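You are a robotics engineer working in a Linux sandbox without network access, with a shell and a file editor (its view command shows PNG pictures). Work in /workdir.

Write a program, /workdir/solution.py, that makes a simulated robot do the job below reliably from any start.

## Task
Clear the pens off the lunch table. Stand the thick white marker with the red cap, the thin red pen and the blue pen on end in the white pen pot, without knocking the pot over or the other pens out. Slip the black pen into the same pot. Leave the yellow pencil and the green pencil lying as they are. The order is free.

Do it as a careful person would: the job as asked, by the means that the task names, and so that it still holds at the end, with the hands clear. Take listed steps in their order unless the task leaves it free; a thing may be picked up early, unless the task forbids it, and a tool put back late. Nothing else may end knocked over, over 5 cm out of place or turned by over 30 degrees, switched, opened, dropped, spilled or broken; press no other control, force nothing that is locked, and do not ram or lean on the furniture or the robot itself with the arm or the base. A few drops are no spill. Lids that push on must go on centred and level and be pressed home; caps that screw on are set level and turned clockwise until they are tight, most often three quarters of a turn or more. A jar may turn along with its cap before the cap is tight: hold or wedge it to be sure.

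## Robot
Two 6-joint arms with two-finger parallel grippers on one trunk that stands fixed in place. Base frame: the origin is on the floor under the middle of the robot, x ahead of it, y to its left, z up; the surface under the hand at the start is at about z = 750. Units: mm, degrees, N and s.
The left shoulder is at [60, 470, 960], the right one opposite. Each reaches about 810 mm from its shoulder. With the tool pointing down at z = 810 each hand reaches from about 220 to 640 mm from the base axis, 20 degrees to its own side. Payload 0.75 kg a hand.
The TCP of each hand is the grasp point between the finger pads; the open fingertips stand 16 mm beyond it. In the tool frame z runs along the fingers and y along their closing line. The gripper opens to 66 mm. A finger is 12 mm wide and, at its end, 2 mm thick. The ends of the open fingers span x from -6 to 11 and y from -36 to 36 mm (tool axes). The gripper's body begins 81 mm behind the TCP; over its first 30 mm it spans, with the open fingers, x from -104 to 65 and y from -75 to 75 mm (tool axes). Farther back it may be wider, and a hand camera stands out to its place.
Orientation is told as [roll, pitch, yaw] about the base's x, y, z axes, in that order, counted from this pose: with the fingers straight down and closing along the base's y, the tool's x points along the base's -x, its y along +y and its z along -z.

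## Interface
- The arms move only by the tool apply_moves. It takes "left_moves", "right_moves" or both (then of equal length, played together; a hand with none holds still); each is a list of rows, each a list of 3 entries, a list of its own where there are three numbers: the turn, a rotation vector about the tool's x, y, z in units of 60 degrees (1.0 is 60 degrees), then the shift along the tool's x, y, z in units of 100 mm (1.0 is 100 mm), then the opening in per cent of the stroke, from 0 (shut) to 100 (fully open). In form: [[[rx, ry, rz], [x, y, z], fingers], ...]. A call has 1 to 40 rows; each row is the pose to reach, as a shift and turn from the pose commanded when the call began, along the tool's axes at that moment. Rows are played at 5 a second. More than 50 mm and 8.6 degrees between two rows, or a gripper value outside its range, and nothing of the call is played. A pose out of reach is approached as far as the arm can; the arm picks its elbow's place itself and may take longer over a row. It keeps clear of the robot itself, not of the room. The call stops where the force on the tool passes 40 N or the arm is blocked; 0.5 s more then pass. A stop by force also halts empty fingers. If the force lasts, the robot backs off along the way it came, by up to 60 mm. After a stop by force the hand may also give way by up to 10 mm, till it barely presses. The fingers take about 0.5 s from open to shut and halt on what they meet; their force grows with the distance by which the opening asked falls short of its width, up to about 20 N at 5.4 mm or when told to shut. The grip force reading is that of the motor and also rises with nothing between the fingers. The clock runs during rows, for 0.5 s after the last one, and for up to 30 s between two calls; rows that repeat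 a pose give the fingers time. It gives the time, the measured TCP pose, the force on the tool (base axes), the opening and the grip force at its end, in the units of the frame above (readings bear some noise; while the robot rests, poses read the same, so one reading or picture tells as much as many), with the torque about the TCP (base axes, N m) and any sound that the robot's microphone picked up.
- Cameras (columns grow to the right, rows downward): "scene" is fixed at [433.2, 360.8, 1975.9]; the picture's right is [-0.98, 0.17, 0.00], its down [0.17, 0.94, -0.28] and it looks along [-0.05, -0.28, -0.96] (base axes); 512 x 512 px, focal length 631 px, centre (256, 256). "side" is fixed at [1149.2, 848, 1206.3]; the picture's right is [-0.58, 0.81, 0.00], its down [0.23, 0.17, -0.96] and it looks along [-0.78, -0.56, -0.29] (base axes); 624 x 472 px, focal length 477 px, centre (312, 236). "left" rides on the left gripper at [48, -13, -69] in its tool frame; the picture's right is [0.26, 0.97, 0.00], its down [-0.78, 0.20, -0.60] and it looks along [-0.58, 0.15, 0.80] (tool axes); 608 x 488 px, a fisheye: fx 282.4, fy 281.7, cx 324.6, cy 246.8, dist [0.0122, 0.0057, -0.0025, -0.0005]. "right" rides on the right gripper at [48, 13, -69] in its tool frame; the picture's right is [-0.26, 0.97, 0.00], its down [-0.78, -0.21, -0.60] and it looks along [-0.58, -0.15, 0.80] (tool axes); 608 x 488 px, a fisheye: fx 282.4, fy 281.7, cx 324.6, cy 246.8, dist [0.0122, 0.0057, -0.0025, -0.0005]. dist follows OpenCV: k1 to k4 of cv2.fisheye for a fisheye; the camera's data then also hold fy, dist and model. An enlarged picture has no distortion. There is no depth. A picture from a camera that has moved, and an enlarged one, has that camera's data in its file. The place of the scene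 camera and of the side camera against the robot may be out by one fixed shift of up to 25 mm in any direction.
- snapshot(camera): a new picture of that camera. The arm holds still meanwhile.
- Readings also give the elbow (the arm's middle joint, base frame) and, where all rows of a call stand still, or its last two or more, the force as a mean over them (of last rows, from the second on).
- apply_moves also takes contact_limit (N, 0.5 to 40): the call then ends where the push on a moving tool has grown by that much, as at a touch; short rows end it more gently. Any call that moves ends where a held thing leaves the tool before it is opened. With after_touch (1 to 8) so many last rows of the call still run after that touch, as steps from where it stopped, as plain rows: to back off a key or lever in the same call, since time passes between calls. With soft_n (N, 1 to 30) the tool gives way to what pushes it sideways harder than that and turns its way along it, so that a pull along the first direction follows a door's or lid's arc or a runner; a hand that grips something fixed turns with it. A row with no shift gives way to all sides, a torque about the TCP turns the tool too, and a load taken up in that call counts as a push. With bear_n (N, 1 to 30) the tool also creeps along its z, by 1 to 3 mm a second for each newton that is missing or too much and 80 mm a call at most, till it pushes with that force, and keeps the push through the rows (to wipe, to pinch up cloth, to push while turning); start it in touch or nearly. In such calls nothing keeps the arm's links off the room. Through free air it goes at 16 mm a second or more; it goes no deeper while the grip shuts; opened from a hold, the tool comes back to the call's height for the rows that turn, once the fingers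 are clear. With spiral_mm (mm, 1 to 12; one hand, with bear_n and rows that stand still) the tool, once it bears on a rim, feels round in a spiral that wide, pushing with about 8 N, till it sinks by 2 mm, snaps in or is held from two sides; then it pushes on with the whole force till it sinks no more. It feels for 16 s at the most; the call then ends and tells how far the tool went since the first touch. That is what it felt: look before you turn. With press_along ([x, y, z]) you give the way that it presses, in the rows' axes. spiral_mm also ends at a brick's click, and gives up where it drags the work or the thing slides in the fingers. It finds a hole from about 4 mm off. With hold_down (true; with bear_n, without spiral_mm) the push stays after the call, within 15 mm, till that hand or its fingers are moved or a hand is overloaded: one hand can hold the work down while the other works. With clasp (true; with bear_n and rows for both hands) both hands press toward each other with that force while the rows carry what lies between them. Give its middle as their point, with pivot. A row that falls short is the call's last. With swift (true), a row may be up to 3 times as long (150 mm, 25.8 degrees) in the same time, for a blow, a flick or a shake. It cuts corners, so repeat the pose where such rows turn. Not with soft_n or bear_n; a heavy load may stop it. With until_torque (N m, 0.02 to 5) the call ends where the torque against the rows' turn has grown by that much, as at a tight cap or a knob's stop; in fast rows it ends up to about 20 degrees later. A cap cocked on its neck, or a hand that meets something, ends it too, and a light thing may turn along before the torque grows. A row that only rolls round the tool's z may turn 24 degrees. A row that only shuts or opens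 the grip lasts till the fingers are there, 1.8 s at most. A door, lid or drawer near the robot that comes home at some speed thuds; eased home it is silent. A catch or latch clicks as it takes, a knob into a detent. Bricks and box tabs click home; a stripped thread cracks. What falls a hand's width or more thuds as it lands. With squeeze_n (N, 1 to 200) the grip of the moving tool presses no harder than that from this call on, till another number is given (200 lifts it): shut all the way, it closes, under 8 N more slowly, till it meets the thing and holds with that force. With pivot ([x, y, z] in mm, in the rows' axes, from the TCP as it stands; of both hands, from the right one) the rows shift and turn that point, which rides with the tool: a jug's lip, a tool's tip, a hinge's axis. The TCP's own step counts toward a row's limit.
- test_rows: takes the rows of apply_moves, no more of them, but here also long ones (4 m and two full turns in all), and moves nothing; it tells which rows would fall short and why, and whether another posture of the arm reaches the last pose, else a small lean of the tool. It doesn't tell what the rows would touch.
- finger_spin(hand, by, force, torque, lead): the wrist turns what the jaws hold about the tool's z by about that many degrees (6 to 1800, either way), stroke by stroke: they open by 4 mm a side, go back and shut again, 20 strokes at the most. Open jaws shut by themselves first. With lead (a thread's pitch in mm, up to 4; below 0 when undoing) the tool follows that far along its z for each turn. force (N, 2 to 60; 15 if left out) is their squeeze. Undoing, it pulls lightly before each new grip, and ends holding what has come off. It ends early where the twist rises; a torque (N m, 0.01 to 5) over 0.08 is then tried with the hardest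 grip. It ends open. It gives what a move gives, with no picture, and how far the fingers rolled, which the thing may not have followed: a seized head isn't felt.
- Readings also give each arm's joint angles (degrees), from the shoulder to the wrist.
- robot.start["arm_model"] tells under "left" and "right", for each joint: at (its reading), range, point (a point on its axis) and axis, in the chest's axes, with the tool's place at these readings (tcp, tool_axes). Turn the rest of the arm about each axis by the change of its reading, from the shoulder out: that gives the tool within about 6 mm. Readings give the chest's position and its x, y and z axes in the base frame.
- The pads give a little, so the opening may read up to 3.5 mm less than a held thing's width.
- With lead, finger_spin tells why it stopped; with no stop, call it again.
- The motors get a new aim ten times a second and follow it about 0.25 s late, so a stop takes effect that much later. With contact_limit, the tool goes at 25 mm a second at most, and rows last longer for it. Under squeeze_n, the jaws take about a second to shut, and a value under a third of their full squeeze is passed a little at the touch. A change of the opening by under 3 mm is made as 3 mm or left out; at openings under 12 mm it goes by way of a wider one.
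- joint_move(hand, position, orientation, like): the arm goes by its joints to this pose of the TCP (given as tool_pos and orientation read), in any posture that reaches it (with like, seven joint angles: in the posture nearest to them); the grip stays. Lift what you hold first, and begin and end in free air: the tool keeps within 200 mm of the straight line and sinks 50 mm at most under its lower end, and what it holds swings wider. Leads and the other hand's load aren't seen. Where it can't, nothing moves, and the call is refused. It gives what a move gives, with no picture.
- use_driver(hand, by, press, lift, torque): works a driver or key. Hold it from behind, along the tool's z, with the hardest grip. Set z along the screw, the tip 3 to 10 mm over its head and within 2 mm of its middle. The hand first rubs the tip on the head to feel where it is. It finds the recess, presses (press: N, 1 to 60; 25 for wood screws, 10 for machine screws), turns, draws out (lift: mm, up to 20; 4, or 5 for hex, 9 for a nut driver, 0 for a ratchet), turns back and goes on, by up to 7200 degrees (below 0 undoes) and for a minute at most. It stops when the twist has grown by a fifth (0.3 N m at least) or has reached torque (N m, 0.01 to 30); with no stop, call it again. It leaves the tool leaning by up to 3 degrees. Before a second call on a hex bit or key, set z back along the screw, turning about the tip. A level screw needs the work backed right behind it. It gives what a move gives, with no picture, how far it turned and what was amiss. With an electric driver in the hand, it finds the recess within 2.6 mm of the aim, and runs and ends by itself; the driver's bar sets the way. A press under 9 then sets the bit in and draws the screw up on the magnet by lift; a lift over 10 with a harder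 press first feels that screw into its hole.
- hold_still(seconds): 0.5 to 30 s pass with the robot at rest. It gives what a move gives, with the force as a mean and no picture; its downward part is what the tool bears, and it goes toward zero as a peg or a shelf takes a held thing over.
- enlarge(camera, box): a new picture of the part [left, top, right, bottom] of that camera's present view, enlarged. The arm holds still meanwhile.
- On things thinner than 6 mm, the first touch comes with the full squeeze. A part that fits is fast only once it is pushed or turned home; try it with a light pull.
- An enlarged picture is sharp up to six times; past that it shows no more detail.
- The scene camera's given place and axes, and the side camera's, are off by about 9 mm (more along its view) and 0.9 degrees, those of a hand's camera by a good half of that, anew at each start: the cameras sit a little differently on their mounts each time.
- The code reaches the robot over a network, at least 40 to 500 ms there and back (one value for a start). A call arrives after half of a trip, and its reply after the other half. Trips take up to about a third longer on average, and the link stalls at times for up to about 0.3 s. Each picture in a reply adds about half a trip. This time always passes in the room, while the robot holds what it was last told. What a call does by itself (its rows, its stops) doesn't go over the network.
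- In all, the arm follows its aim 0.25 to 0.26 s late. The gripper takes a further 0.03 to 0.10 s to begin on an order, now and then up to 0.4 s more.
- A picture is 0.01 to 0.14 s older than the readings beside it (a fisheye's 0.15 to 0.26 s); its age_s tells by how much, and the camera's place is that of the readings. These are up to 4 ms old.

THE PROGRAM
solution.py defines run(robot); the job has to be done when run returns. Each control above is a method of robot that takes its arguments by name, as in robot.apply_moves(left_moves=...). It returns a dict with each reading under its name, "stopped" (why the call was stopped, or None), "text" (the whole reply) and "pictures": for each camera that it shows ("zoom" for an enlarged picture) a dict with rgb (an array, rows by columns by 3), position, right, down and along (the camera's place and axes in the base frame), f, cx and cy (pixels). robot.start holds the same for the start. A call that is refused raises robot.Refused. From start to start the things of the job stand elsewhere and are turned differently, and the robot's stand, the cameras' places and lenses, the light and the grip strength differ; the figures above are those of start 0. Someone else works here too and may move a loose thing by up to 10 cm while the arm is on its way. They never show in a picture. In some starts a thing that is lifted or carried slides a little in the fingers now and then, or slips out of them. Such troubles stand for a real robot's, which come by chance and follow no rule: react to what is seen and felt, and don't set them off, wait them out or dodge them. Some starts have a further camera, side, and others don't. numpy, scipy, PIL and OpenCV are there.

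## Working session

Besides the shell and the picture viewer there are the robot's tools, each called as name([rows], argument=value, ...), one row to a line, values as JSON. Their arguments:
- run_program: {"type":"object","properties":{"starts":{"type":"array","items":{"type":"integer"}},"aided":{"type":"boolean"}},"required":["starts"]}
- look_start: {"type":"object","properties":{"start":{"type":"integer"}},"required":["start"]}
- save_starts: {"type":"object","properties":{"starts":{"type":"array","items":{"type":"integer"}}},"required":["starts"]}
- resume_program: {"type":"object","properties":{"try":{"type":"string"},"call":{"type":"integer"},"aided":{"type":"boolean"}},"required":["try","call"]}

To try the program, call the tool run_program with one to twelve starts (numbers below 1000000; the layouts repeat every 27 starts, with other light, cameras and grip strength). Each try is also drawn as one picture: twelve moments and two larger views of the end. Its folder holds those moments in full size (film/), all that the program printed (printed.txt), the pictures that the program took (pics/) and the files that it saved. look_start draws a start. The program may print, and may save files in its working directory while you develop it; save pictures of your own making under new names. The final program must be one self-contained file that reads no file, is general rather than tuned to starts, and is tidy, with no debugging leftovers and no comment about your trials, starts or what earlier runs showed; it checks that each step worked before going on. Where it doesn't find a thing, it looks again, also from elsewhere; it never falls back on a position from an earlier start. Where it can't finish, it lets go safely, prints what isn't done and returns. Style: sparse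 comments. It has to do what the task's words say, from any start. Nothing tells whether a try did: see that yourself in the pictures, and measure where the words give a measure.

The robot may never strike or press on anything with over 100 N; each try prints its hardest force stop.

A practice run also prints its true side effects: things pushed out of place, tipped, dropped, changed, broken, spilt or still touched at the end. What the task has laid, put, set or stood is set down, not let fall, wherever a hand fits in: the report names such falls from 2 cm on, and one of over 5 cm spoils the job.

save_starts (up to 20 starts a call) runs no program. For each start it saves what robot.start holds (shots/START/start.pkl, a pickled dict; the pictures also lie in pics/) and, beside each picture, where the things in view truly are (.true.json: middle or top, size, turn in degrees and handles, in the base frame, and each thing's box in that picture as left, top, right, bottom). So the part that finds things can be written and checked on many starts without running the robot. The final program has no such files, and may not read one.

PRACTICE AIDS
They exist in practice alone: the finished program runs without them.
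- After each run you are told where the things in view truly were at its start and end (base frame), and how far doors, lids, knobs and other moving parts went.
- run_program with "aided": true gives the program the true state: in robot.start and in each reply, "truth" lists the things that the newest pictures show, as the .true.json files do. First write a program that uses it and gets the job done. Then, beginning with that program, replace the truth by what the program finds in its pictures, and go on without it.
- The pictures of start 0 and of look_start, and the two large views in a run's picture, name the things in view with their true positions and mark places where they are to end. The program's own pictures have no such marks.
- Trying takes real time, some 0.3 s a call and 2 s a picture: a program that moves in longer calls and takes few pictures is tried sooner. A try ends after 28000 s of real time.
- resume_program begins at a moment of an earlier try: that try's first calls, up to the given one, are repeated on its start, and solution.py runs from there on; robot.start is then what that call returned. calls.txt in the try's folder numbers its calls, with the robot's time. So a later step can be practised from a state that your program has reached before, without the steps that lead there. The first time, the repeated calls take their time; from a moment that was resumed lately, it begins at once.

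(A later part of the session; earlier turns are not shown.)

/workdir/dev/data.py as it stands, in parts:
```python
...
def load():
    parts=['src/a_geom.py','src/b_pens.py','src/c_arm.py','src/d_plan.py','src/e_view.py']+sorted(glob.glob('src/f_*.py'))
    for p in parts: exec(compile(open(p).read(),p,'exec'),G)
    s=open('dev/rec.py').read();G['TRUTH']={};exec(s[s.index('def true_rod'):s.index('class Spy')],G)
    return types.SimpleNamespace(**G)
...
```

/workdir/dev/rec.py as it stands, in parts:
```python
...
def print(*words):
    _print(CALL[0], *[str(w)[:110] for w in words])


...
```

```bash
cd /workdir; cat src/d_plan.py src/e_view.py
```

```text
Style = namedtuple("Style", "end spot tilt roll skew")
Grasp = namedtuple("Grasp", "cost arm p r grip style")
Insertion = namedtuple("Insertion", "cost r foot drop")
HOVER, READY, ENTRY, LEAN = 120.0, 70.0, 110.0, 12.0
ROLLS, SKEWS = (0, -8, 8, -15, 15, -22, 22), (0, -14, 14, -28, 28)


def grasp_pose(name, rod, style):
    """Pose and grip that take a lying pen at a spot, with the fingertips on the table.

    The hand leans by tilt toward one end and by roll to a side; with a skew, the pen turns as the fingers shut.
    """
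    pen, axis = PENS[name], unit(rod[1] - rod[0])
    spot = rod[0] + style.spot * axis
    axis = rot("z", style.skew) @ axis
    way = -axis if style.end else axis
    r = rot("z", bearing(way)) @ rot("x", style.roll) @ rot("y", -style.tilt) @ DOWN
    tilt, roll = np.radians(np.abs([style.tilt, style.roll]))
    depth = (pen.radius * (1 - np.sin(roll)) / np.cos(roll) - FINGER_HALF * np.sin(tilt)) / np.cos(tilt)
    p = spot - (FINGER_END - depth) * r[:, 2]
    held = (spot + np.outer([-style.spot, pen.length - style.spot], axis) - p) @ r
    return p, r, Grip(name, held, held[1 - style.end], r.T @ way)


def opening_for(name, style):
    return 2 * PENS[name].radius + 25 + abs(style.skew) / 2


def upright(down, azimuth, lean):
    """Tool axes that point a held pen down, its top leaning away from the hand."""
    tilt = np.degrees(np.arctan2(down[2], -down[0]))
    return rot("z", azimuth) @ rot("y", tilt + lean - 90) @ rot("z", 180) @ DOWN


def camera_posture(arm, target, azimuth, distance, steep):
    """A posture, or None, that shows a target just clear of the fingers, and the camera's place in it."""
    roll = bearing([FINGER_END - arm.mount[0][2], -arm.mount[0][1]])
    r = rot("z", azimuth) @ rot("y", steep - 80) @ DOWN @ rot("x", roll)
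    eye = target - distance * rot("z", azimuth) @ rot("y", steep)[:, 0]
    return arm.solve(eye - r @ arm.mount[0], r), eye


def gap_between(a, b):
    return (norm(a[:, None, :3] - b[:, :3]) - a[:, None, 3] - b[:, 3]).min()


class World:
    """What is known about the table, in the base frame, and the plans that follow from it."""

    def __init__(self):
        self.pot = None
        self.lying = {}
        self.potted = {}
        self.room = None
        self.tried = Counter()

    def move_by(self, shift):
        room = self.room
        self.pot, self.room = self.pot + shift, lambda points: room(points - shift)
        self.lying = {name: rod + shift for name, rod in self.lying.items()}
        self.potted = {name: rod + shift for name, rod in self.potted.items()}

    def distance_to_things(self, p, skip=None):
        gaps = [box_distance(p[..., 0] - SHELF[0], np.abs(p[..., 1]) - SHELF[1], p[..., 2] - SHELF[2]) - 10]
        if self.pot is not None:
            gaps.append(distance_to_pot(p, self.pot))
        gaps += [rod_distance(p, rod) - PENS[name].radius
                 for name, rod in {**self.lying, **self.potted}.items() if name != skip]
        return np.min(gaps, axis=0)

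    def clearance(self, spheres, skip=None):
        """The least gap to anything; with a pen to skip, the fingertips may reach the table."""
        height = spheres[..., 2] - TABLE
        if skip:
            height[..., :8] = np.inf
        return (np.minimum(height, self.distance_to_things(spheres[..., :3], skip)) - spheres[..., 3]).min()

    def route(self, arm, goal):
        """Postures that lead to a goal in free air, coming down on it from above."""
        obstacle = arm.partner.body(arm.partner.q)

        def gap(q):
            spheres = arm.body(q)
            return min(self.clearance(spheres), gap_between(spheres, obstacle) - 15)

        def raised(q, degrees):
            return np.maximum(q - [0, degrees, 0, 0, 0, 0], Q_MIN + 4)

        routes = []
        for detour, up, down in product(([], [arm.rest]), (0, 10, 25), (5, 15, 30)):
            stops = [raised(arm.q, up)] + detour + [raised(goal, down)]
            legs = [along(np.array(leg), int(np.abs(leg[1] - leg[0]).max() / 4) + 2) for leg in zip(stops, stops[1:])]
            routes.append((min(gap(q) for leg in legs for q in leg), stops[up == 0:] + [goal]))
            if routes[-1][0] > 50:
                break
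        least, stops = max(routes, key=lambda route: route[0])
        if least < 20:
            raise Trouble(f"no free way for the {arm.name} arm")
        return stops

    def grasps(self, arm, name, rod, styles):
        """Feasible grasps of a lying pen, best first; the search ends once no later style can be better."""
        def awkwardness(style):
            cost = abs(style.tilt - 20) / 10 + (style.roll / 7) ** 2 + abs(style.skew) / 9
            return cost + 9 * (style.spot > CLIP_FROM)

        found = []
        for style in sorted((Style(*style) for style in styles), key=awkwardness):
            if len(found) > 20 and awkwardness(style) > found[10].cost:
                break
            p, r, grip = grasp_pose(name, rod, style)
            postures = list(takewhile(lambda q: q is not None, (arm.solve(p + h * UP, r) for h in (0, 40, 80, HOVER))))
            if len(postures) < 4:
                continue
            openings = [opening_for(name, style)] * 2 + [STROKE] * 2
            gap = self.clearance(np.stack([arm.body(*step) for step in zip(postures, openings)]), name)
            if style.skew:
                turned = along(p + grip.rod @ r.T, 8)
                gap = min(gap, self.distance_to_things(turned, name).min() - 15)
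            if gap > 10:
                cost = awkwardness(style) + max(0, 30 - gap) / 4 + max(0, 50 - postures[0][2]) / 6
                cost += 0.7 * self.tried[name, arm.name, style]
                found = sorted(found + [Grasp(cost, arm, p, r, grip, style)], key=lambda g: g.cost)
        return found

    def end_grasps(self, arm, name, rod):
        """Grasps near an end, from which the pen can go straight into the pot."""
        ends = [(0, PENS[name].hold), (1, PENS[name].length - PENS[name].hold)]
        styles = [(*end, *rest) for end in ends for rest in product((20, 10, 28, 0, 36), ROLLS, SKEWS)]
        found, fits = self.grasps(arm, name, rod, styles), {}
        for g in found:
            if g.style.tilt not in fits:
                fits[g.style.tilt] = bool(self.approaches(arm, g.grip))
        return [g for g in found if fits[g.style.tilt]]

    def shifting_grasps(self, arm, name, rod):
        styles = product((0, 1), (60, 30, 112), (20, 10, 30, 0, 38, 45, -10, -20), ROLLS, SKEWS)
        return self.grasps(arm, name, rod, styles)

    def approaches(self, arm, grip):
        """Tool axes, with a cost, in which the arm can lower a held pen into the pot."""
        found = []
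        outward = bearing(self.pot - arm.shoulder)
        for swing, lean in product((-95, -80, -65, -50, -35, -22, 22, 35, 50, 65, 80, 95), (LEAN, 5)):
            r = upright(grip.down, outward + swing, lean)
            offset = r @ grip.foot - 20 * heading(outward)
            postures = [arm.solve(self.pot + (z - TABLE) * UP - offset, r)
                        for z in (POT_FLOOR - 5, POT_RIM, POT_RIM + ENTRY)]
            if any(q is None for q in postures):
                continue
            spheres = arm.body(postures[0], 20)
            shelf = box_distance(spheres[:, 0] - SHELF[0] - 40, spheres[:, 2] - SHELF[2]) - spheres[:, 3]
            if shelf.min() > 15:
                found.append((max(0, 40 - min(q[4] for q in postures)) / 8 + abs(swing) / 40 + (LEAN - lean) / 3, r))
        return found

    def insertion(self, grip, approaches):
        """The line into the pot that keeps farthest from its wall and from the pens in it.

        Its foot counts from the pot's base; drop is how far short of the floor the fingers would meet another pen.
        """
        radius, best = PENS[grip.name].radius, None
        grid = np.array(list(product(np.arange(-24, 25, 3.0), repeat=2)))
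        hand = hand_spheres(2 * radius + RELEASE)[:22]
        drops = np.arange(0, 36, 5.0)
        for cost, r in approaches:
            down = r @ grip.down
            entry = self.pot + np.c_[grid, np.full(len(grid), POT_RIM - TABLE)]
            foot = entry + down * (POT_RIM - POT_FLOOR) / -down[2]
            line = along(np.stack([entry - down * 45, foot], axis=1), 15)
            entry_gap = POT_INNER - radius - norm(grid)
            foot_gap = POT_INNER - radius - norm(foot[:, :2] - self.pot[:2])
            costs = cost + (np.maximum(0, 30 - entry_gap) / 8) ** 2 + (np.maximum(0, 15 - foot_gap) / 5) ** 2
            fingers = foot[:, None, None] + (hand[:, :3] - grip.foot) @ r.T - drops[:, None, None] * down
            weight = np.interp(line[..., 2], [POT_FLOOR, POT_RIM], [0.4, 1])
            finger_gap = (distance_to_pot(fingers, self.pot) - hand[:, 3]).min(axis=-1)
            for name, rod in self.potted.items():
                gap = rod_distance(line, rod) - radius - PENS[name].radius
                costs += (weight * (np.maximum(0, 12 - gap) / 4) ** 2).max(axis=1)
                gap = rod_distance(fingers, rod) - hand[:, 3] - PENS[name].radius
                finger_gap = np.minimum(finger_gap, gap.min(axis=-1))
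            costs = costs[:, None] + (np.maximum(0, 8 - finger_gap) / 2) ** 2 + drops / 3
            k, j = np.unravel_index(costs.argmin(), costs.shape)
            if best is None or costs[k, j] < best.cost:
                best = Insertion(costs[k, j], r, foot[k] - self.pot, drops[j])
        return best

    def relay(self, grasp, arms):
        """The pose that lays a pen down in a free place, turned so that an arm can take it by its end."""
        name, carrier = grasp.grip.name, grasp.arm
        pen = PENS[name]
        handy = Style(0, pen.hold, 20, 0, 0)
        grip = grasp_pose(name, np.outer([0, pen.length], heading(0)), handy)[2]
        takers = [arm for arm in arms if self.approaches(arm, grip)]
        options = []
        for x, y, taker, swing in product(range(300, 621, 25), range(-250, 251, 25), takers, (0, -35, 35, -70, 70)):
            middle = np.array([x, y, TABLE + pen.radius])
            rod = middle + np.outer([-0.5, 0.5], heading(bearing(middle - taker.shoulder) + swing)) * pen.length
            points = along(rod, 5)
            room, pot = self.room(points).min(), norm(points[:, :2] - self.pot[:2]).min()
            if room > 35 and pot > 110:
                reach = max(norm(middle - taker.shoulder) - 580, norm(middle - carrier.shoulder) - 540, 0)
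                cost = max(0, 70 - room) / 10 + max(0, 170 - pot) / 20 + abs(swing) / 50 + reach / 30
                options.append((cost + norm(middle - grasp.p) / 300, len(options), taker, rod))
        for _, _, taker, rod in sorted(options)[:400]:
            laid = self.grasps(carrier, name, rod, [grasp.style._replace(roll=0, skew=0)])
            if laid and any(g.cost < 2.5 for g in self.grasps(taker, name, rod, [handy])):
                return laid[0]
        return None

    def plan(self, name, arms):
        """A grasp for a lying pen, or None, and whether the pen can go from it straight into the pot."""
        rod = self.lying[name]
        direct = min((g for arm in arms for g in self.end_grasps(arm, name, rod)), key=lambda g: g.cost, default=None)
        if direct is None or direct.cost > 5:
            shifts = sorted((g for arm in arms for g in self.shifting_grasps(arm, name, rod)), key=lambda g: g.cost)
            for grasp in shifts[:6]:
                if (direct is None or grasp.cost + 3 < direct.cost) and self.relay(grasp, arms):
                    return grasp, False
        return direct, True

    def viewpoints(self, arm):
        """Two postures from which the arm's camera sees the pot, and what is over it, from different sides."""
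        found, obstacle = [], arm.partner.body(arm.partner.q)
        low, target, high = self.pot + np.outer([50, 110, 210], UP)
        for swing in range(-60, 61, 15):
            azimuth = bearing(target - arm.shoulder) + swing
            behind = self.pot + np.outer([100, 160, 220, 280], heading(azimuth))
            for distance, steep in ((340, 45), (380, 40), (430, 36), (500, 32)):
                q, eye = camera_posture(arm, target, azimuth, distance, steep)
                if q is None or gap_between(arm.body(q, STROKE), obstacle) < 60:
                    continue
                sights = np.vstack([along(np.array([eye, 0.85 * end + 0.15 * eye]), 12) for end in (low, high)])
                hidden = max(0, 20 - gap_between(np.c_[sights, np.zeros(len(sights))], obstacle)) / 3
                found.append((hidden + np.sum(self.room(behind) < 1) / 2 + distance / 100, azimuth, q))
        if not found:
            raise Trouble(f"the {arm.name} arm has no view of the pot")
        pair = min(product(found, found), key=lambda p: p[0][0] + 1.2 * p[1][0] - min(abs(p[0][1] - p[1][1]), 60) / 10)
        return [q for _, _, q in pair]


def ramp(x, low, high):
    return np.clip((x - low) / (high - low), 0, 1)


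def sample(image, pixels):
    """Values of a picture at an array of pixel places; zero outside."""
    flat = pixels.reshape(-1, 2).astype(np.float32)
    padded = np.vstack([flat, np.zeros((-len(flat) % 1024, 2), np.float32)]).reshape(-1, 1024, 2)
    return cv2.remap(image, padded, None, cv2.INTER_LINEAR).ravel()[:len(flat)].reshape(pixels.shape[:-1])


def table_colour(pictures):
    pixels = np.vstack([picture["rgb"][::4, ::4].reshape(-1, 3) for picture in pictures]).astype(np.float32) + 1
    pixels = pixels[pixels[:, 1] > 0.72 * np.percentile(pixels[:, 1], 98)]
    blueness = pixels[:, 2] / pixels[:, 0]
    return np.median(pixels[blueness <= np.percentile(blueness, 75)], axis=0)


def colour_maps(rgb, table):
    """How well each pixel fits each colour, judged against the cream of the table top."""
    rgb = cv2.GaussianBlur(rgb.astype(np.float32), (0, 0), 0.8) + 1
    r, g, b = np.moveaxis(rgb / table * np.float32(CREAM), 2, 0)
    top = np.maximum(np.maximum(r, g), b)
    maps = {"red": ramp((r - np.maximum(g, b)) / (r + 0.1), 0.17, 0.37),
            "blue": ramp((b - r) / (b + 0.1), 0.15, 0.35),
            "green": ramp((g - np.maximum(r, b)) / (g + 0.1), 0.12, 0.3),
            "yellow": ramp((np.minimum(r, g) - b) / (g + 0.1), 0.36, 0.55)}
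    plain = 1 - np.max(list(maps.values()), axis=0)
    maps["dark"] = plain * ramp(top, 0.48, 0.28)
    maps["white"] = plain * ramp(top, 0.35, 0.55) * ramp(b / r, 0.79, 0.89)
    maps["table"] = plain * ramp(top, 0.6, 0.75) * ramp(b / r, 0.85, 0.81)
    maps["shine"], maps["seen"] = np.log(b + 0.03), np.ones_like(top)
    return maps


class View:
    """Colour maps of an undistorted picture, with the place of its camera."""

    def __init__(self, maps, position, axes, f, centre):
        self.maps, self.position, self.axes, self.f, self.centre = maps, position, axes, f, centre

    def project(self, points):
        v = (points - self.position) @ self.axes.T
        return self.centre + self.f * v[..., :2] / np.maximum(v[..., 2:], 1)

    def at(self, colour, points):
        return sample(self.maps[colour], self.project(points))


def views_of(pictures):
    """Views from pictures that one camera took in the same light."""
    table = table_colour(pictures)
    return [View(colour_maps(picture["rgb"], table), np.array(picture["position"], float), camera_axes(picture),
                 picture["f"], np.array([picture["cx"], picture["cy"]]) - 0.5) for picture in pictures]


def look(robot, camera, position, axes, points):
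    """An enlarged picture that takes in the given points as far as the camera sees them."""
    model = robot.start["pictures"][camera]
    v = (points - position) @ axes.T
    off_axis = np.maximum(norm(v[:, :2]), 1e-6)
    angle = np.arctan2(off_axis, v[:, 2])
    spread = np.minimum(angle, 0.85) if "dist" in model else np.tan(np.minimum(angle, 1.2))
    pixels = [model["cx"], model["cy"]] + model["f"] * v[:, :2] * (spread / off_axis)[:, None]
    size = np.array(model["rgb"].shape[1::-1])
    side = int(np.clip(np.ptp(pixels, axis=0).max(), 70, min(*size, 380)))
    corner = np.clip((pixels.min(axis=0) + pixels.max(axis=0) - side) / 2, 0, size - side).astype(int)
    return robot.enlarge(camera=camera, box=[*corner.tolist(), *(corner + side).tolist()])["pictures"]["zoom"]


def around(points, margin):
    return (np.reshape(points, (-1, 1, 3)) + margin * np.vstack([np.eye(3), -np.eye(3)])).reshape(-1, 3)
```

```bash
cd /workdir; cat src/f_see.py
```

```text
def pen_template(pen):
    """For each colour, rows of (place along the pen, offset across it, weight): for it on the pen, against it around."""
    rows = defaultdict(list)
    for start, end, colour in pen.bands:
        places = np.linspace(start + 1.5, end - 1.5, int((end - start) / 9) + 2)
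        weight = (end - start + 12) / len(places) * (0.3 if colour == "white" else 1)
        for s in places:
            rows[colour] += [(s, t * pen.radius, weight / 3) for t in (-0.65, 0, 0.65)]
            rows[colour] += [(s, t * (pen.radius + 2.5), -0.4 * weight) for t in (-1, 1)]
        for s in (start - 2, end + 2, start - 9, end + 9):
            if not any(a <= s <= b and c == colour for a, b, c in pen.bands):
                rows[colour] += [(s, t * pen.radius, -weight / 5) for t in (-0.6, 0.6)]
    rows = {colour: np.array(r) for colour, r in rows.items()}
    total = sum(np.maximum(r[:, 2], 0).sum() for r in rows.values())
    return {colour: r / [1, 1, total] for colour, r in rows.items()}


TEMPLATES = {name: pen_template(pen) for name, pen in PENS.items()}


def pen_score(view, name, rods):
    """From 0 to 1, how well each rod fits the look of a pen, as far as it lies in the view."""
    axis = unit(rods[:, 1] - rods[:, 0])[:, None]
    across = unit(np.cross(axis, rods.mean(axis=1, keepdims=True) - view.position))
    facing = np.cross(axis, across)
    score = seen = 0
    for colour, rows in TEMPLATES[name].items():
        bulge = np.sqrt(np.maximum(PENS[name].radius ** 2 - rows[:, 1:2] ** 2, 0))
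        pixels = view.project(rods[:, :1] + rows[:, :1] * axis + rows[:, 1:2] * across + bulge * facing)
        score = score + sample(view.maps[colour], pixels) @ rows[:, 2]
        seen = seen + sample(view.maps["seen"], pixels) @ np.maximum(rows[:, 2], 0)
    return score / np.maximum(seen, 0.5)


def pot_score(view, rods):
    """How well each rod, from the middle of the base to that of the rim, fits the pot's white floor and two bright rings."""
    axis = unit(rods[:, 1] - rods[:, 0])[:, None]
    sight = unit(rods.mean(axis=1, keepdims=True) - view.position)
    across = unit(np.cross(axis, sight + [1e-3, 0, 0]))
    circle = heading(np.arange(0, 360, 10.0))
    radial = circle[:, :1] * across + circle[:, 1:2] * np.cross(axis, across)
    outward = unit(np.cross(np.cross(radial, axis), sight))
    outward *= np.sign(np.sum(outward * radial, axis=-1, keepdims=True))
    rim, lip = rods[:, 1:] - 2 * axis + 38.8 * radial, rods[:, :1] + 7 * axis + 39.4 * radial

    def ridge(colour, ring, width):
        inner, middle, outer = (view.at(colour, ring + k * width * outward) for k in (-1, 0, 1))
        return middle - np.maximum(inner, outer)

    shine = 0.45 * ramp(ridge("shine", rim, 3.5), 0, 0.08) + 0.3 * ramp(ridge("shine", lip, 3), 0, 0.08)
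    floor = view.at("white", lip - 10 * radial) - view.at("white", lip + 7 * outward)
    return np.mean(shine + 0.35 * np.maximum(ridge("white", rim, 4.5), 0) + 0.25 * floor, axis=1)


def with_length(rods, length):
    half = unit(rods[..., 1, :] - rods[..., 0, :]) * length / 2
    middle = rods.mean(axis=-2)
    return np.stack([middle - half, middle + half], axis=-2)


def best_rod(score, rods, freedom=(1, 1, 1), rounds=14):
    """The rod with the highest score, bred from the best of the given ones, and that score."""
    random, length = np.random.default_rng(0), norm(rods[0, 1] - rods[0, 0])
    scores = np.concatenate([score(rods[k:k + 4000]) for k in range(0, len(rods), 4000)])
    for noise in np.geomspace(3, 0.3, rounds):
        best = np.argsort(-scores)[:24]
        a, b, c = rods[best][random.integers(len(best), size=(3, 240))]
        moves = noise * (random.normal(size=(240, 2, 3)) + random.normal(size=(240, 1, 3))) * freedom
        young = with_length(a + 0.5 * (b - c) * (np.arange(240) % 2)[:, None, None] + moves, length)
        rods, scores = np.concatenate([rods[best], young]), np.concatenate([scores[best], score(young)])
    return rods[scores.argmax()], scores.max()


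def scatter(rod, shift, swing, count):
    """Copies of a rod, shifted and swung at random by about so many millimetres along each axis."""
    random = np.random.default_rng(0)
    size = random.uniform(0.2, 1, (count, 1, 1))
    moves = random.normal(size=(count, 1, 3)) * shift + random.normal(size=(count, 1, 3)) * swing * [[-1], [1]]
    return with_length(rod + size * moves, norm(rod[1] - rod[0]))


def doubt(distance, usual):
    """What it costs a fit to lie so far from where it was expected."""
    return 0.03 * np.log1p((distance / usual) ** 2)


def slant(rods, rod):
    return np.degrees(norm(unit(rods[:, 1] - rods[:, 0]) - unit(rod[1] - rod[0])))


def plan_view(views):
    """The views merged into one from straight above, at a pixel a millimetre.

    Its map "top" is the table top, and "room" the distance to anything but bare table.
    """
    y, x = np.mgrid[AREA[0][1]:AREA[1][1], AREA[0][0]:AREA[1][0]]
    points = np.stack([x, y, np.full(x.shape, TABLE + 5)], axis=-1)
    maps, total = defaultdict(float), 1e-6
    for view in views:
        pixels = view.project(points)
        weight = np.maximum(np.minimum(pixels, np.subtract(view.maps["seen"].shape[::-1], 1) - pixels).min(axis=-1), 0)
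        for colour, image in view.maps.items():
            maps[colour] += weight * sample(image, pixels)
        total += weight
    maps = {colour: (image / total).astype(np.float32) for colour, image in maps.items()}
    bare = (cv2.blur(maps["table"], (3, 3)) > 0.5).astype(np.uint8)
    maps["room"] = cv2.distanceTransform(np.pad(bare, 1), cv2.DIST_L2, 5)[1:-1, 1:-1].copy()
    maps["top"] = np.zeros(bare.shape, np.float32)
    outlines = cv2.findContours(bare, cv2.RETR_EXTERNAL, cv2.CHAIN_APPROX_SIMPLE)[0]
    if outlines:
        cv2.fillConvexPoly(maps["top"], cv2.convexHull(max(outlines, key=cv2.contourArea)), 1)
    return View(maps, np.array([0, 0, TABLE + 5 + 1e6]), np.diag([1.0, 1.0, -1.0]), 1e6, -np.array(AREA[0]))


def spots(image, least, spacing):
    """Places on the table, from a plan view's map, where it passes a value."""
    rows, columns = np.nonzero(image[::spacing, ::spacing] > least)
    return np.c_[spacing * columns + AREA[0][0], spacing * rows + AREA[0][1], np.full(len(rows), TABLE)]


def thin_parts(image):
    return cv2.morphologyEx(image, cv2.MORPH_TOPHAT, cv2.getStructuringElement(cv2.MORPH_ELLIPSE, (27, 27)))


def search_pen(plan, name, pot):
    pen = PENS[name]
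    start, end, colour = pen.bands[-1]
    places = spots(cv2.blur(thin_parts(plan.maps[colour]), (5, 5)) * plan.maps["top"], 0.6, 5) + pen.radius * UP
    if not len(places):
        return None
    ends = np.array([0, pen.length]) - (start + end) / 2
    ways = ends[:, None] * heading(np.arange(0, 360, 6.0))[:, None]
    rods = (places[::len(places) // 700 + 1, None, None] + ways).reshape(-1, 2, 3)

    def score(rods):
        in_pot = norm(along(rods, 9) - pot).min(axis=1) < POT_R
        return pen_score(plan, name, rods) * plan.at("top", rods.mean(axis=1)) - in_pot

    rod, value = best_rod(score, rods, (1, 1, 0))
    turned = with_length(rod[::-1] + np.arange(-14, 15)[:, None, None] * unit(rod[1] - rod[0]), pen.length)
    rod, value = max((rod, value), best_rod(score, turned, (1, 1, 0)), key=lambda fit: fit[1])
    NOTE.append(value)
    return rod if value > 0.58 else None


def search_pot(plan, views):
    places = spots(cv2.blur(plan.maps["white"], (41, 41)), 0.12, 4)
    if not len(places):
        return None
    rods = places[:, None] + np.outer([0, POT_RIM - TABLE], UP)

    def score(rods):
        return np.max([pot_score(view, rods) for view in views], axis=0) - doubt(slant(rods, np.outer([0, 1], UP)), 1.5)

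    rod, value = best_rod(score, rods, (1, 1, 0))
    NOTE.append(value)
    return np.array([*rod[0, :2], TABLE]) if value > 0.33 else None


def search_pens(plan, names, pot):
    found = {name: search_pen(plan, name, pot) for name in names}
    return {name: rod for name, rod in found.items() if rod is not None}


def align_with_pot(view, pot):
    """Moves a view's camera so that it sees the pot upright in its place; False if it does not show the pot."""
    expected = pot + np.outer([0, POT_RIM - TABLE], UP)
    sight = unit(pot - view.position)

    def score(rods):
        offset = rods[:, 0] - pot
        cost = doubt(offset @ sight, 15) + doubt(norm(offset), 40) + doubt(slant(rods, expected), 4)
        return pot_score(view, rods) - cost

    rod, _ = best_rod(score, scatter(expected, np.array([38, 38, 8]), 2, 12000))
    rod, value = best_rod(score, np.concatenate([rod[None], scatter(rod, 6, 5, 6000)]), rounds=20)
    NOTE.append(value)
    if value < 0.35:
        return False
    turn = Rotation.from_rotvec(np.cross(unit(rod[1] - rod[0]), UP)).as_matrix()
    view.position, view.axes = pot + turn @ (view.position - rod[0]), view.axes @ turn.T
    return True


def find_lying(view, name, rod, reach):
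    """A lying pen near where it is expected, as the view's camera has it."""
    def score(rods):
        offset = (rods - rod).mean(axis=1)
        cost = doubt(offset[:, 2], 8) + doubt(rods[:, 1, 2] - rods[:, 0, 2], 10) + doubt(norm(offset), reach)
        return pen_score(view, name, rods) - cost

    found, value = best_rod(score, scatter(rod, np.array([reach, reach, 6]) * 0.6, np.array([6, 6, 3]), 12000))
    NOTE.append(value)
    return found if value > 0.4 else None


def find_held(views, name, rod):
    """A pen in the hand, near where it is expected, that shows in every view."""
    def score(rods):
        cost = doubt(norm((rods - rod).mean(axis=1)), 12) + doubt(slant(rods, rod), 5)
        return np.mean([pen_score(view, name, rods) for view in views], axis=0) - cost

    found, _ = best_rod(score, scatter(rod, 24, 12, 24000), rounds=20)
    NOTE.extend(pen_score(view, name, found[None])[0] for view in views)
    return found if all(pen_score(view, name, found[None])[0] > 0.15 for view in views) else None


def standing_pen(views, name, pot):
    """The best fit of a pen that stands in the pot, either way up, and its score."""
    pen, random = PENS[name], np.random.default_rng(0)
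    free = POT_INNER - pen.radius + 3
    foot, entry = pot + free * random.uniform(0, 1, (2, 10000, 1)) ** 0.3 * heading(random.uniform(0, 360, (2, 10000)))
    foot, entry = foot + (POT_FLOOR - TABLE) * UP, entry + (POT_RIM - TABLE) * UP
    rods = np.stack([foot + pen.length * unit(entry - foot), foot], axis=1)

    def score(rods):
        low, high = np.take_along_axis(rods, np.argsort(rods[:, :, 2:], axis=1), axis=1).transpose(1, 0, 2)
        entry = low + (high - low) * (POT_RIM - low[:, 2:]) / np.maximum(high[:, 2:] - low[:, 2:], 1)
        outside = np.maximum(norm((low - pot)[:, :2]) - free - 4, 0) + np.maximum(norm((entry - pot)[:, :2]) - free, 0)
        fits = [(pen_score(view, name, rods) - 0.1) * norm(np.cross(unit(high - low), unit(low - view.position))) ** 0.7
                for view in views]
        return np.mean(fits, axis=0) - doubt(low[:, 2] - POT_FLOOR + 1, 4) - outside / 30

    return best_rod(score, np.concatenate([rods, rods[:, ::-1]]))


def without_pen(view, name, rod):
    """A copy of a view with the colours of a pen taken out, so that they do not count for another one."""
    pen, maps = PENS[name], {colour: image.copy() for colour, image in view.maps.items()}
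    width = int(2 * (pen.radius + 1) * view.f / norm(rod.mean(axis=0) - view.position))
    for start, end, colour in pen.bands:
        a, b = view.project(rod[0] + np.outer([start, end], unit(rod[1] - rod[0]))).round().astype(int).tolist()
        for image in (maps[colour], maps["dark"]):
            cv2.line(image, a, b, 0, width)
    return View(maps, view.position, view.axes, view.f, view.centre)


def find_potted(views, names, pot):
    found = {}
    for name in sorted(names, key=lambda name: -standing_pen(views, name, pot)[1]):
        rod, value = standing_pen(views, name, pot)
        NOTE.append(value)
        if value > 0.04:
            found[name] = rod
            views = [without_pen(view, name, rod) for view in views]
    return found
```

```bash
cd /workdir; cat dev/rec.py dev/data.py dev/show.py dev/calls.py dev/sub.py dev/stops.py; ls runs; ls runs/014_start14 | head -30
```

```text
# ---- development only: recorder ----
import pickle
LOG, TRUTH, COUNT, CALL = [], {}, [0], [0]
_run = run


def note_truth(reply):
    things = reply.get("truth") or []
    pens = [t for t in things if t["name"] == "pen"]
    for t in things:
        if t["name"] in ("marker pen", "pen pot"):
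            TRUTH[{"marker pen": "marker", "pen pot": "pot"}[t["name"]]] = t
    if "red" not in TRUTH:
        if len(pens) == 3:
            TRUTH.update(zip(("red", "black", "blue"), sorted(pens, key=lambda t: -t["centre"][1])))
        return
    from itertools import permutations
    best = min(permutations(("red", "black", "blue"), len(pens)),
               key=lambda names: sum(min(norm(np.subtract(TRUTH[n]["centre"], t["centre"])), 1e4) ** .5 for n, t in zip(names, pens)))
    TRUTH.update(zip(best, pens))


def true_rod(name, prior=None):
    t, pen = TRUTH[name], PENS[name]
    span = t["foot_top_z"][1] - t["foot_top_z"][0]
    angles = np.radians(np.arange(0, 86))
    fat = 2 * pen.radius if name == "marker" else 5
    e = angles[np.abs(pen.length * np.sin(angles) + fat * np.cos(angles) - span).argmin()] if span > 2 * pen.radius + 3 else 0
    sign = -1 if name == "marker" else 1
    rods = [np.array(t["centre"]) + np.outer([.5, -.5], sign * heading(t["yaw"]) * np.cos(e) + s * np.sin(e) * UP) * pen.length for s in (1, -1)]
    if prior is None:
        return rods[0]
    return min(rods, key=lambda r: norm(r - prior).sum())


class Spy:
    def __init__(self, robot):
        self.robot, self.start, self.Refused = robot, robot.start, robot.Refused
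        note_truth(robot.start)

    def __getattr__(self, method):
        def call(**arguments):
            reply = getattr(self.robot, method)(**arguments)
            CALL[0] += 1
            note_truth(reply)
            entry = dict(kind="call", n=CALL[0], method=method, truth=dict(TRUTH), arguments=arguments,
                         reply={k: v for k, v in reply.items() if k not in ("pictures", "truth")})
            if reply.get("pictures"):
                COUNT[0] += 1
                entry["picture"] = COUNT[0]
                for p in reply["pictures"].values():
                    p["ordinal"] = COUNT[0]
            LOG.append(entry)
            return reply
        return call


_views_of = views_of


def views_of(pictures):
    views = _views_of(pictures)
    for view, picture in zip(views, pictures):
        view.ordinal = picture.get("ordinal")
    return views


def _plain(x):
    if isinstance(x, View):
        return dict(view=getattr(x, "ordinal", None), position=x.position.copy(), axes=x.axes.copy())
    if isinstance(x, (list, tuple)):
        return [_plain(y) for y in x]
    return None if callable(x) else x


def _recorded(name):
    function = globals()[name]

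    def call(*arguments):
        before = _plain(arguments)
        NOTE.values = []
        result = function(*arguments)
        LOG.append(dict(kind=name, n=CALL[0], arguments=before, result=_plain(result), truth=dict(TRUTH), scores=NOTE.values))
        return result
    globals()[name] = call


class Notes:
    values = []

    def append(self, x):
        if not isinstance(x, tuple):
            return self.values.append(round(float(x), 2))
        true = ""
        if x[0] == "release" and x[1] in TRUTH:
            true = f"true low {TRUTH[x[1]]['foot_top_z'][0] - POT_FLOOR:.0f}"
        _print(CALL[0], *[np.round(v).astype(int).tolist() if isinstance(v, np.ndarray) else round(v, 1) if isinstance(v, float) else v for v in x], true)

    def extend(self, xs):
        for x in xs:
            self.append(x)


NOTE, _print = Notes(), print


def print(*words):
    _print(CALL[0], *[str(w)[:110] for w in words])


def run(robot):
    for name in ("search_pot", "search_pens", "align_with_pot", "find_lying", "find_held", "find_potted"):
        _recorded(name)
    try:
        _run(Spy(robot))
    finally:
        pickle.dump(LOG, open("log.pkl", "wb"))
        _print("calls", CALL[0], "pictures", COUNT[0], "t", [e["reply"]["t"] for e in LOG if "t" in e.get("reply", {})][-1:])
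import sys,glob,json,pickle,os,types,time,numpy as np,cv2
np.set_printoptions(precision=1,suppress=True,linewidth=200)
G={'NOTE':[]}
def load():
    parts=['src/a_geom.py','src/b_pens.py','src/c_arm.py','src/d_plan.py','src/e_view.py']+sorted(glob.glob('src/f_*.py'))
    for p in parts: exec(compile(open(p).read(),p,'exec'),G)
    s=open('dev/rec.py').read();G['TRUTH']={};exec(s[s.index('def true_rod'):s.index('class Spy')],G)
    return types.SimpleNamespace(**G)
S=load()
class Run:
    def __init__(s,d):
        s.d=d;s.name=d.split('/')[-1];s.log=pickle.load(open(d+'/log.pkl','rb'))
        s.files=sorted(glob.glob(d+'/pics/*zoom.png'),key=lambda f:int(f.split('/')[-1].split('_')[0]))
        s.cam={e['picture']:e['arguments']['camera'] for e in s.log if 'picture' in e}
    def view(s,k,aligned=False):
        o=k['view'] if isinstance(k,dict) else k;f=s.files[o-1];p=json.load(open(f[:-4]+'.json'));p['rgb']=cv2.imread(f)[...,::-1].copy()
        v=S.views_of([p])[0];v.rgb=p["rgb"];v.ordinal=o;v.camera=s.cam[o]
        if isinstance(k,dict) and (aligned or v.camera=='scene'): v.position=k['position'].copy();v.axes=k['axes'].copy()
        return v
    def tiles(s,ks):
        P=[]
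        for k in ks:
            f=s.files[k['view']-1];p=json.load(open(f[:-4]+'.json'));p['rgb']=cv2.imread(f)[...,::-1].copy();p['position']=k['position'];P.append(p)
        V=S.views_of(P)
        for v,p in zip(V,P): v.rgb=p['rgb']
        return V
    def of(s,kind): return [e for e in s.log if e['kind']==kind]
def true_rod(e,name,prior=None):
    G['TRUTH']=e['truth'];return G['true_rod'](name,prior)
def true_pot(e): return np.array([*e['truth']['pot']['centre'][:2],750.])
def runs(*pats): return [Run(d) for p in pats for d in sorted(glob.glob('runs/'+p)) if os.path.exists(d+'/log.pkl')]
def sheet(ims,cols,size,out='dev/m0.png',labels=None):
    o=[]
    for i,im in enumerate(ims):
        if im.dtype!=np.uint8: im=np.clip(im*255,0,255).astype(np.uint8)
        if im.ndim==2: im=np.dstack([im]*3)
        k=size/max(im.shape[:2]);im=cv2.resize(im[...,::-1],None,fx=k,fy=k,interpolation=cv2.INTER_AREA);c=np.zeros((size,size,3),np.uint8);c[:im.shape[0],:im.shape[1]]=im[:size,:size]
        if labels: cv2.putText(c,str(labels[i]),(3,14),0,.45,(255,0,255),1)
        o.append(c)
    o+=[o[0]*0]*(-len(o)%cols);cv2.imwrite(out,np.vstack([np.hstack(o[i:i+cols]) for i in range(0,len(o),cols)]))
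def draw_rod(im,v,rod,col=(0,255,0)):
    a,b=(v.project(rod)*16).astype(int).tolist();cv2.line(im,a,b,col,1,cv2.LINE_AA,4);cv2.circle(im,a,64,col,1,cv2.LINE_AA,4)
def draw_pot(im,v,pot,col=(255,0,0)):
    for z in(0,98): cv2.polylines(im,[(v.project(pot+40*S.heading(np.arange(0,360,10))+[0,0,z])*16).astype(np.int32)],True,col,1,cv2.LINE_AA,4)
# show.py run a b [cols size]: pictures taken between calls a and b, with the fits drawn in
import sys;sys.path.insert(0,'dev');from data import *
COL=dict(marker=(255,255,0),red=(255,0,255),blue=(0,255,255),black=(0,255,0),yellow=(255,128,0),green=(0,128,255))
ims=[];lab=[]
spec=[a for a in sys.argv[1:] if ':' in a];rest=[int(a) for a in sys.argv[1:] if ':' not in a]
for sp in spec:
    name,a,b=sp.split(':');a,b=int(a),int(b);r=runs(name)[0];I={};L={}
    def im(k):
        o=k['view'] if isinstance(k,dict) else k
        if o not in I: I[o]=r.view(o).rgb.copy();L[o]=''
        return o
    for e in r.log:
        if not a<=e['n']<=b: continue
        k=e['kind'];A=e.get('arguments')
        if k=='call':
            if 'picture' in e: L[im(e['picture'])]=f"{name[4:]} c{e['n']}"
        elif k=='align_with_pot':
            o=im(A[0]);v=r.view(A[0],True);pot=np.array(A[1]);draw_pot(I[o],v,pot,(255,160,160));S.align_with_pot(v,pot);draw_pot(I[o],v,pot);L[o]+=f" p{e['scores']}"
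        elif k=='find_lying':
            o=im(A[0]);L[o]+=f" {e['scores']}"
            if e['result'] is not None: draw_rod(I[o],r.view(A[0],True),e['result'])
        elif k=='find_held':
            for kk in A[0]:
                o=im(kk);v=r.view(kk,True);draw_rod(I[o],v,A[2],(0,0,255));L[o]+=f" h{e['scores']}"
                if e['result'] is not None: draw_rod(I[o],v,e['result'])
        elif k=='find_potted':
            for kk in A[0]:
                o=im(kk);v=r.view(kk,True)
                for n,rod in e['result'].items(): draw_rod(I[o],v,rod,COL[n])
            L[o]+=f" {e['scores']}"
    ims+=[I[o] for o in sorted(I)];lab+=[L[o] for o in sorted(I)]
cols,size=rest or (5,380)
sheet(ims,cols,size,labels=lab)
import sys,pickle,numpy as np
L=pickle.load(open(sys.argv[1]+'/log.pkl','rb'));a,b=int(sys.argv[2]),int(sys.argv[3]);who=sys.argv[4:] 
for e in L:
    if not a<=e['n']<=b: continue
    if e['kind']!='call': print('   ',e['kind'],np.round(e['result']).tolist() if isinstance(e['result'],np.ndarray) else (e['result'] if e['kind']!='read_table' else ''));continue
    r=e['reply'];A=e['arguments']
    h=A.get('hand') or ('left' if 'left_moves' in A else 'right' if 'right_moves' in A else None)
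    T=' '.join(f"{n}{[int(x) for x in e['truth'][n]['centre']]}{[int(x) for x in e['truth'][n]['foot_top_z']]}y{e['truth'][n]['yaw']:.0f}" for n in who)
    if h: print(e['n'],r['t'],e['method'][:5],h[0],r[h+'_tool_pos'],'F',np.round(r[h+'_force']).astype(int).tolist(),'w',r[h+'_gripper_width'],'gf',r[h+'_gripper_force'],(r['stopped'] or '')[:60],T)
    elif e['method']=='enlarge': print(e['n'],'pic',A['camera'],T)
def sub(f,*pairs):
    s=open(f).read()
    for a,b in pairs:
        assert s.count(a)==1,(f,a,s.count(a))
        s=s.replace(a,b)
    open(f,'w').write(s)
def between(f,a,b,new):
    s=open(f).read();i=s.index(a);j=s.index(b,i+1) if b else len(s)
    open(f,'w').write(s[:i]+new+s[j:])
import sys,pickle,subprocess,numpy as np
for d in sys.argv[1:]:
    L=pickle.load(open(d+'/log.pkl','rb'));name=None
    for e in L:
        if e['kind']=='find_lying': name=e['arguments'][1]
        if e['kind']=='call' and e['reply'].get('stopped'):
            print('==',d,name);sys.stdout.flush()
            subprocess.run(f"python dev/calls.py {d} {e['n']-5} {e['n']} {name} | grep -v 'find_\\|pic' | cut -c1-190",shell=True)
003_start0
004_start0
005_start6
006_start0
006_start25
007_start0
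007_start22
007_start7
008_start0
009_start12
009_start2
009_start20
009_start6
010_start1
010_start3
013_start28
013_start47
013_start55
013_start63
013_start79
013_start8
014_start10
014_start11
014_start13
014_start14
014_start28
014_start4
014_start5
014_start9
calls.txt
film
film.png
log.pkl
pics
printed.txt
solution.py
```

```bash
cd /workdir; cat runs/014_start14/printed.txt | cut -c1-260 | head -120
```

```text
11 plan red left (0, 28.0, 28, 0, 0) True 0.8 
17 Looking again: the red pen lies too far from where it was expected.
26 plan red left (0, 28.0, 20, 0, 0) True 0.8 
58 lean red 2.8 [4, 1, 158] 120.5 
74 release red 0.6 0.0 -5.1 [2, -6, 0] [-14, 0, 1] [-18, 5, 4] true low 1
104 plan marker left (0, 18.0, 20, 0, -14) True 1.6 
134 lean marker 1.8 [-8, -18, 161] 118.5 
150 release marker 7.0 0.0 -3.5 [5, -1, 0] [-3, 15, 2] [-6, 19, 4] true low -1
179 plan blue right (0, 28.0, 20, 0, 0) True 0.0 
184 Looking again: the blue pen lies too far from where it was expected.
206 plan blue right (0, 28.0, 20, 0, 0) True 0.7 
236 lean blue 2.5 [-4, 12, 154] 122.0 
252 release blue 15.8 25.0 -4.2 [2, -2, 0] [16, 9, 27] [15, 5, 4] true low 18
280 plan black right (0, 28.0, 20, 0, 0) True 0.0 
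313 lean black 7.3 [-3, -5, 154] 123.8 
329 release black 22.4 35.0 -6.1 [4, 0, 0] [18, -2, 35] [17, -11, 4] true low 29
356 The marker and the three pens stand in the pot.
calls 356 pictures 88 t [467.3]
```

```bash
cd /workdir; python - <<'E'
import pickle,numpy as np
L=pickle.load(open('runs/014_start14/log.pkl','rb'))
last=None
for e in L:
    if e['kind']=='call':
        c=e['truth']['pot']['centre']
        if last is None or np.abs(np.subtract(c,last)).max()>0.8: print(e['n'],e['method'],c); last=c
E
python dev/calls.py runs/014_start14 134 156 marker pot | cut -c1-220
```

```text
1 joint_move [513.0, 23.0, 799.0]
143 apply_moves [515.0, 22.0, 799.0]
144 apply_moves [519.0, 21.0, 799.0]
145 apply_moves [521.0, 20.0, 799.0]
146 apply_moves [522.0, 19.0, 799.0]
134 pic right marker[513, -8, 976][908, 1045]y116 pot[513, 23, 799][750, 848]y-104
    align_with_pot True
    find_held [[513.0, -39.0, 1043.0], [504.0, -12.0, 911.0]]
135 170.8 apply l [513.7, -10.1, 1064.8] F [-20, 13, -7] w 16.0 gf 17.8  marker[513, -7, 1013][944, 1081]y116 pot[513, 23, 799][750, 848]y-104
136 172.0 apply l [528.8, -14.6, 1065.5] F [-24, 16, -7] w 16.0 gf 18.0  marker[528, -11, 1013][944, 1081]y115 pot[513, 23, 799][750, 848]y-104
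137 173.5 apply l [527.0, -5.4, 987.5] F [25, -18, -1] w 16.0 gf 18.1  marker[524, -3, 936][868, 1005]y123 pot[513, 23, 799][750, 848]y-104
138 174.9 apply l [526.5, -2.2, 970.6] F [21, -14, -1] w 16.0 gf 18.1  marker[524, 0, 920][851, 988]y123 pot[513, 23, 799][750, 848]y-104
139 176.2 apply l [525.9, 3.7, 951.2] F [18, -12, -2] w 15.8 gf 17.7  marker[523, 5, 901][832, 969]y123 pot[513, 23, 799][750, 848]y-104
141 pic right marker[523, 5, 901][832, 969]y123 pot[513, 23, 799][750, 848]y-104
    align_with_pot True
    find_held [[526.0, -9.0, 971.0], [510.0, 18.0, 840.0]]
142 180.2 apply l [524.6, 6.9, 940.5] F [14, -9, 0] w 15.8 gf 18.1  marker[522, 7, 891][822, 959]y123 pot[513, 23, 799][750, 848]y-104
143 181.3 apply l [522.7, 8.2, 933.2] F [12, -8, 0] w 15.8 gf 17.9  marker[520, 8, 883][815, 952]y125 pot[515, 22, 799][750, 848]y-104
144 182.5 apply l [522.4, 10.0, 928.3] F [8, -6, 3] w 15.8 gf 17.4  marker[520, 9, 879][810, 947]y124 pot[519, 21, 799][750, 848]y-103
145 183.6 apply l [521.1, 12.9, 919.2] F [7, -4, 3] w 15.8 gf 17.4  marker[519, 12, 870][801, 939]y124 pot[521, 20, 799][750, 848]y-102
146 184.8 apply l [521.0, 15.3, 914.0] F [3, -1, 4] w 15.8 gf 17.6  marker[520, 14, 865][796, 934]y122 pot[522, 19, 799][750, 848]y-102
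147 185.9 apply l [519.7, 18.1, 904.0] F [2, -3, 5] w 15.8 gf 18.1  marker[519, 16, 855][787, 924]y122 pot[522, 19, 799][750, 848]y-102
148 187.1 apply l [519.6, 21.0, 893.3] F [2, 0, 5] w 15.8 gf 17.6  marker[519, 18, 845][776, 913]y122 pot[522, 19, 799][750, 848]y-102
149 188.3 apply l [518.8, 22.9, 880.9] F [1, -1, 5] w 15.8 gf 17.2  marker[518, 20, 833][764, 902]y123 pot[522, 19, 799][750, 848]y-102
150 189.5 apply l [518.6, 24.6, 869.8] F [3, -1, 5] w 15.8 gf 18.0  marker[518, 21, 822][753, 890]y123 pot[522, 19, 799][750, 848]y-102
151 190.6 apply l [519.2, 25.2, 868.5] F [-4, 2, 5] w 29.8 gf 0.2  marker[518, 21, 822][753, 890]y124 pot[522, 19, 799][750, 848]y-102
152 192.6 apply l [517.6, 27.4, 916.4] F [0, -1, -8] w 29.8 gf 0.0  marker[518, 21, 822][753, 890]y124 pot[522, 19, 799][750, 848]y-102
153 193.9 apply l [516.7, 57.2, 985.6] F [18, -11, -3] w 29.8 gf 0.0  marker[518, 21, 822][753, 890]y124 pot[522, 19, 799][750, 848]y-102
154 195.7 joint r [409.1, -341.0, 1093.8] F [13, 7, 5] w 66.0 gf 0.0  marker[518, 21, 822][753, 890]y124 pot[522, 19, 799][750, 848]y-102
155 197.4 joint r [234.6, -508.5, 1074.2] F [10, -1, 7] w 66.0 gf 0.0  marker[518, 21, 822][753, 890]y124 pot[522, 19, 799][750, 848]y-102
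156 198.5 joint r [240.0, -510.1, 1061.7] F [1, 2, 6] w 66.0 gf 0.1  marker[518, 21, 822][753, 890]y124 pot[522, 19, 799][750, 848]y-102
```

```bash
cd /workdir; python dev/calls.py runs/014_start14 141 150 red | cut -c1-220;python dev/calls.py runs/014_start14 70 80 red | cut -c1-220; python dev/show.py 014_start14:78:160 5 380
```

```text
141 pic right red[520, 16, 813][750, 875]y-5
    align_with_pot True
    find_held [[526.0, -9.0, 971.0], [510.0, 18.0, 840.0]]
142 180.2 apply l [524.6, 6.9, 940.5] F [14, -9, 0] w 15.8 gf 18.1  red[520, 16, 813][750, 875]y-5
143 181.3 apply l [522.7, 8.2, 933.2] F [12, -8, 0] w 15.8 gf 17.9  red[522, 16, 813][750, 876]y-4
144 182.5 apply l [522.4, 10.0, 928.3] F [8, -6, 3] w 15.8 gf 17.4  red[526, 15, 813][750, 876]y-4
145 183.6 apply l [521.1, 12.9, 919.2] F [7, -4, 3] w 15.8 gf 17.4  red[529, 13, 813][750, 876]y-2
146 184.8 apply l [521.0, 15.3, 914.0] F [3, -1, 4] w 15.8 gf 17.6  red[529, 11, 813][750, 875]y2
147 185.9 apply l [519.7, 18.1, 904.0] F [2, -3, 5] w 15.8 gf 18.1  red[529, 10, 813][750, 875]y3
148 187.1 apply l [519.6, 21.0, 893.3] F [2, 0, 5] w 15.8 gf 17.6  red[529, 10, 813][750, 875]y3
149 188.3 apply l [518.8, 22.9, 880.9] F [1, -1, 5] w 15.8 gf 17.2  red[529, 10, 813][750, 875]y3
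150 189.5 apply l [518.6, 24.6, 869.8] F [3, -1, 5] w 15.8 gf 18.0  red[529, 10, 813][750, 875]y3
70 84.2 apply l [520.0, 11.1, 911.3] F [2, -4, 3] w 8.2 gf 19.1  red[529, 18, 865][795, 935]y-2
71 85.3 apply l [517.7, 10.7, 904.5] F [1, -3, 5] w 8.2 gf 18.8  red[527, 17, 858][788, 928]y0
72 86.5 apply l [514.1, 11.3, 892.8] F [1, -1, 5] w 8.2 gf 19.0  red[524, 18, 847][777, 917]y0
73 87.7 apply l [511.7, 12.2, 882.2] F [1, -2, 6] w 8.2 gf 18.8  red[522, 19, 837][767, 907]y0
74 88.9 apply l [509.1, 12.2, 869.9] F [1, -3, 6] w 8.2 gf 19.4  red[519, 19, 825][755, 895]y0
75 90.0 apply l [508.2, 12.8, 867.5] F [2, -3, 5] w 22.2 gf 0.1  red[520, 16, 813][750, 875]y-5
76 92.0 apply l [506.1, 13.4, 915.6] F [2, 0, -10] w 22.2 gf 0.1  red[520, 16, 813][750, 875]y-5
77 93.3 apply l [477.9, 16.3, 985.5] F [11, -17, -4] w 22.2 gf 0.0  red[520, 16, 813][750, 875]y-5
78 95.0 joint l [465.3, 393.8, 1059.5] F [14, -6, 1] w 22.2 gf 0.2  red[520, 16, 813][750, 875]y-5
79 96.7 joint l [234.4, 509.3, 1072.9] F [10, 1, 5] w 22.2 gf 0.0  red[520, 16, 813][750, 875]y-5
80 97.7 joint l [239.3, 509.8, 1060.2] F [-3, 1, 1] w 22.2 gf 0.1  red[520, 16, 813][750, 875]y-5
```

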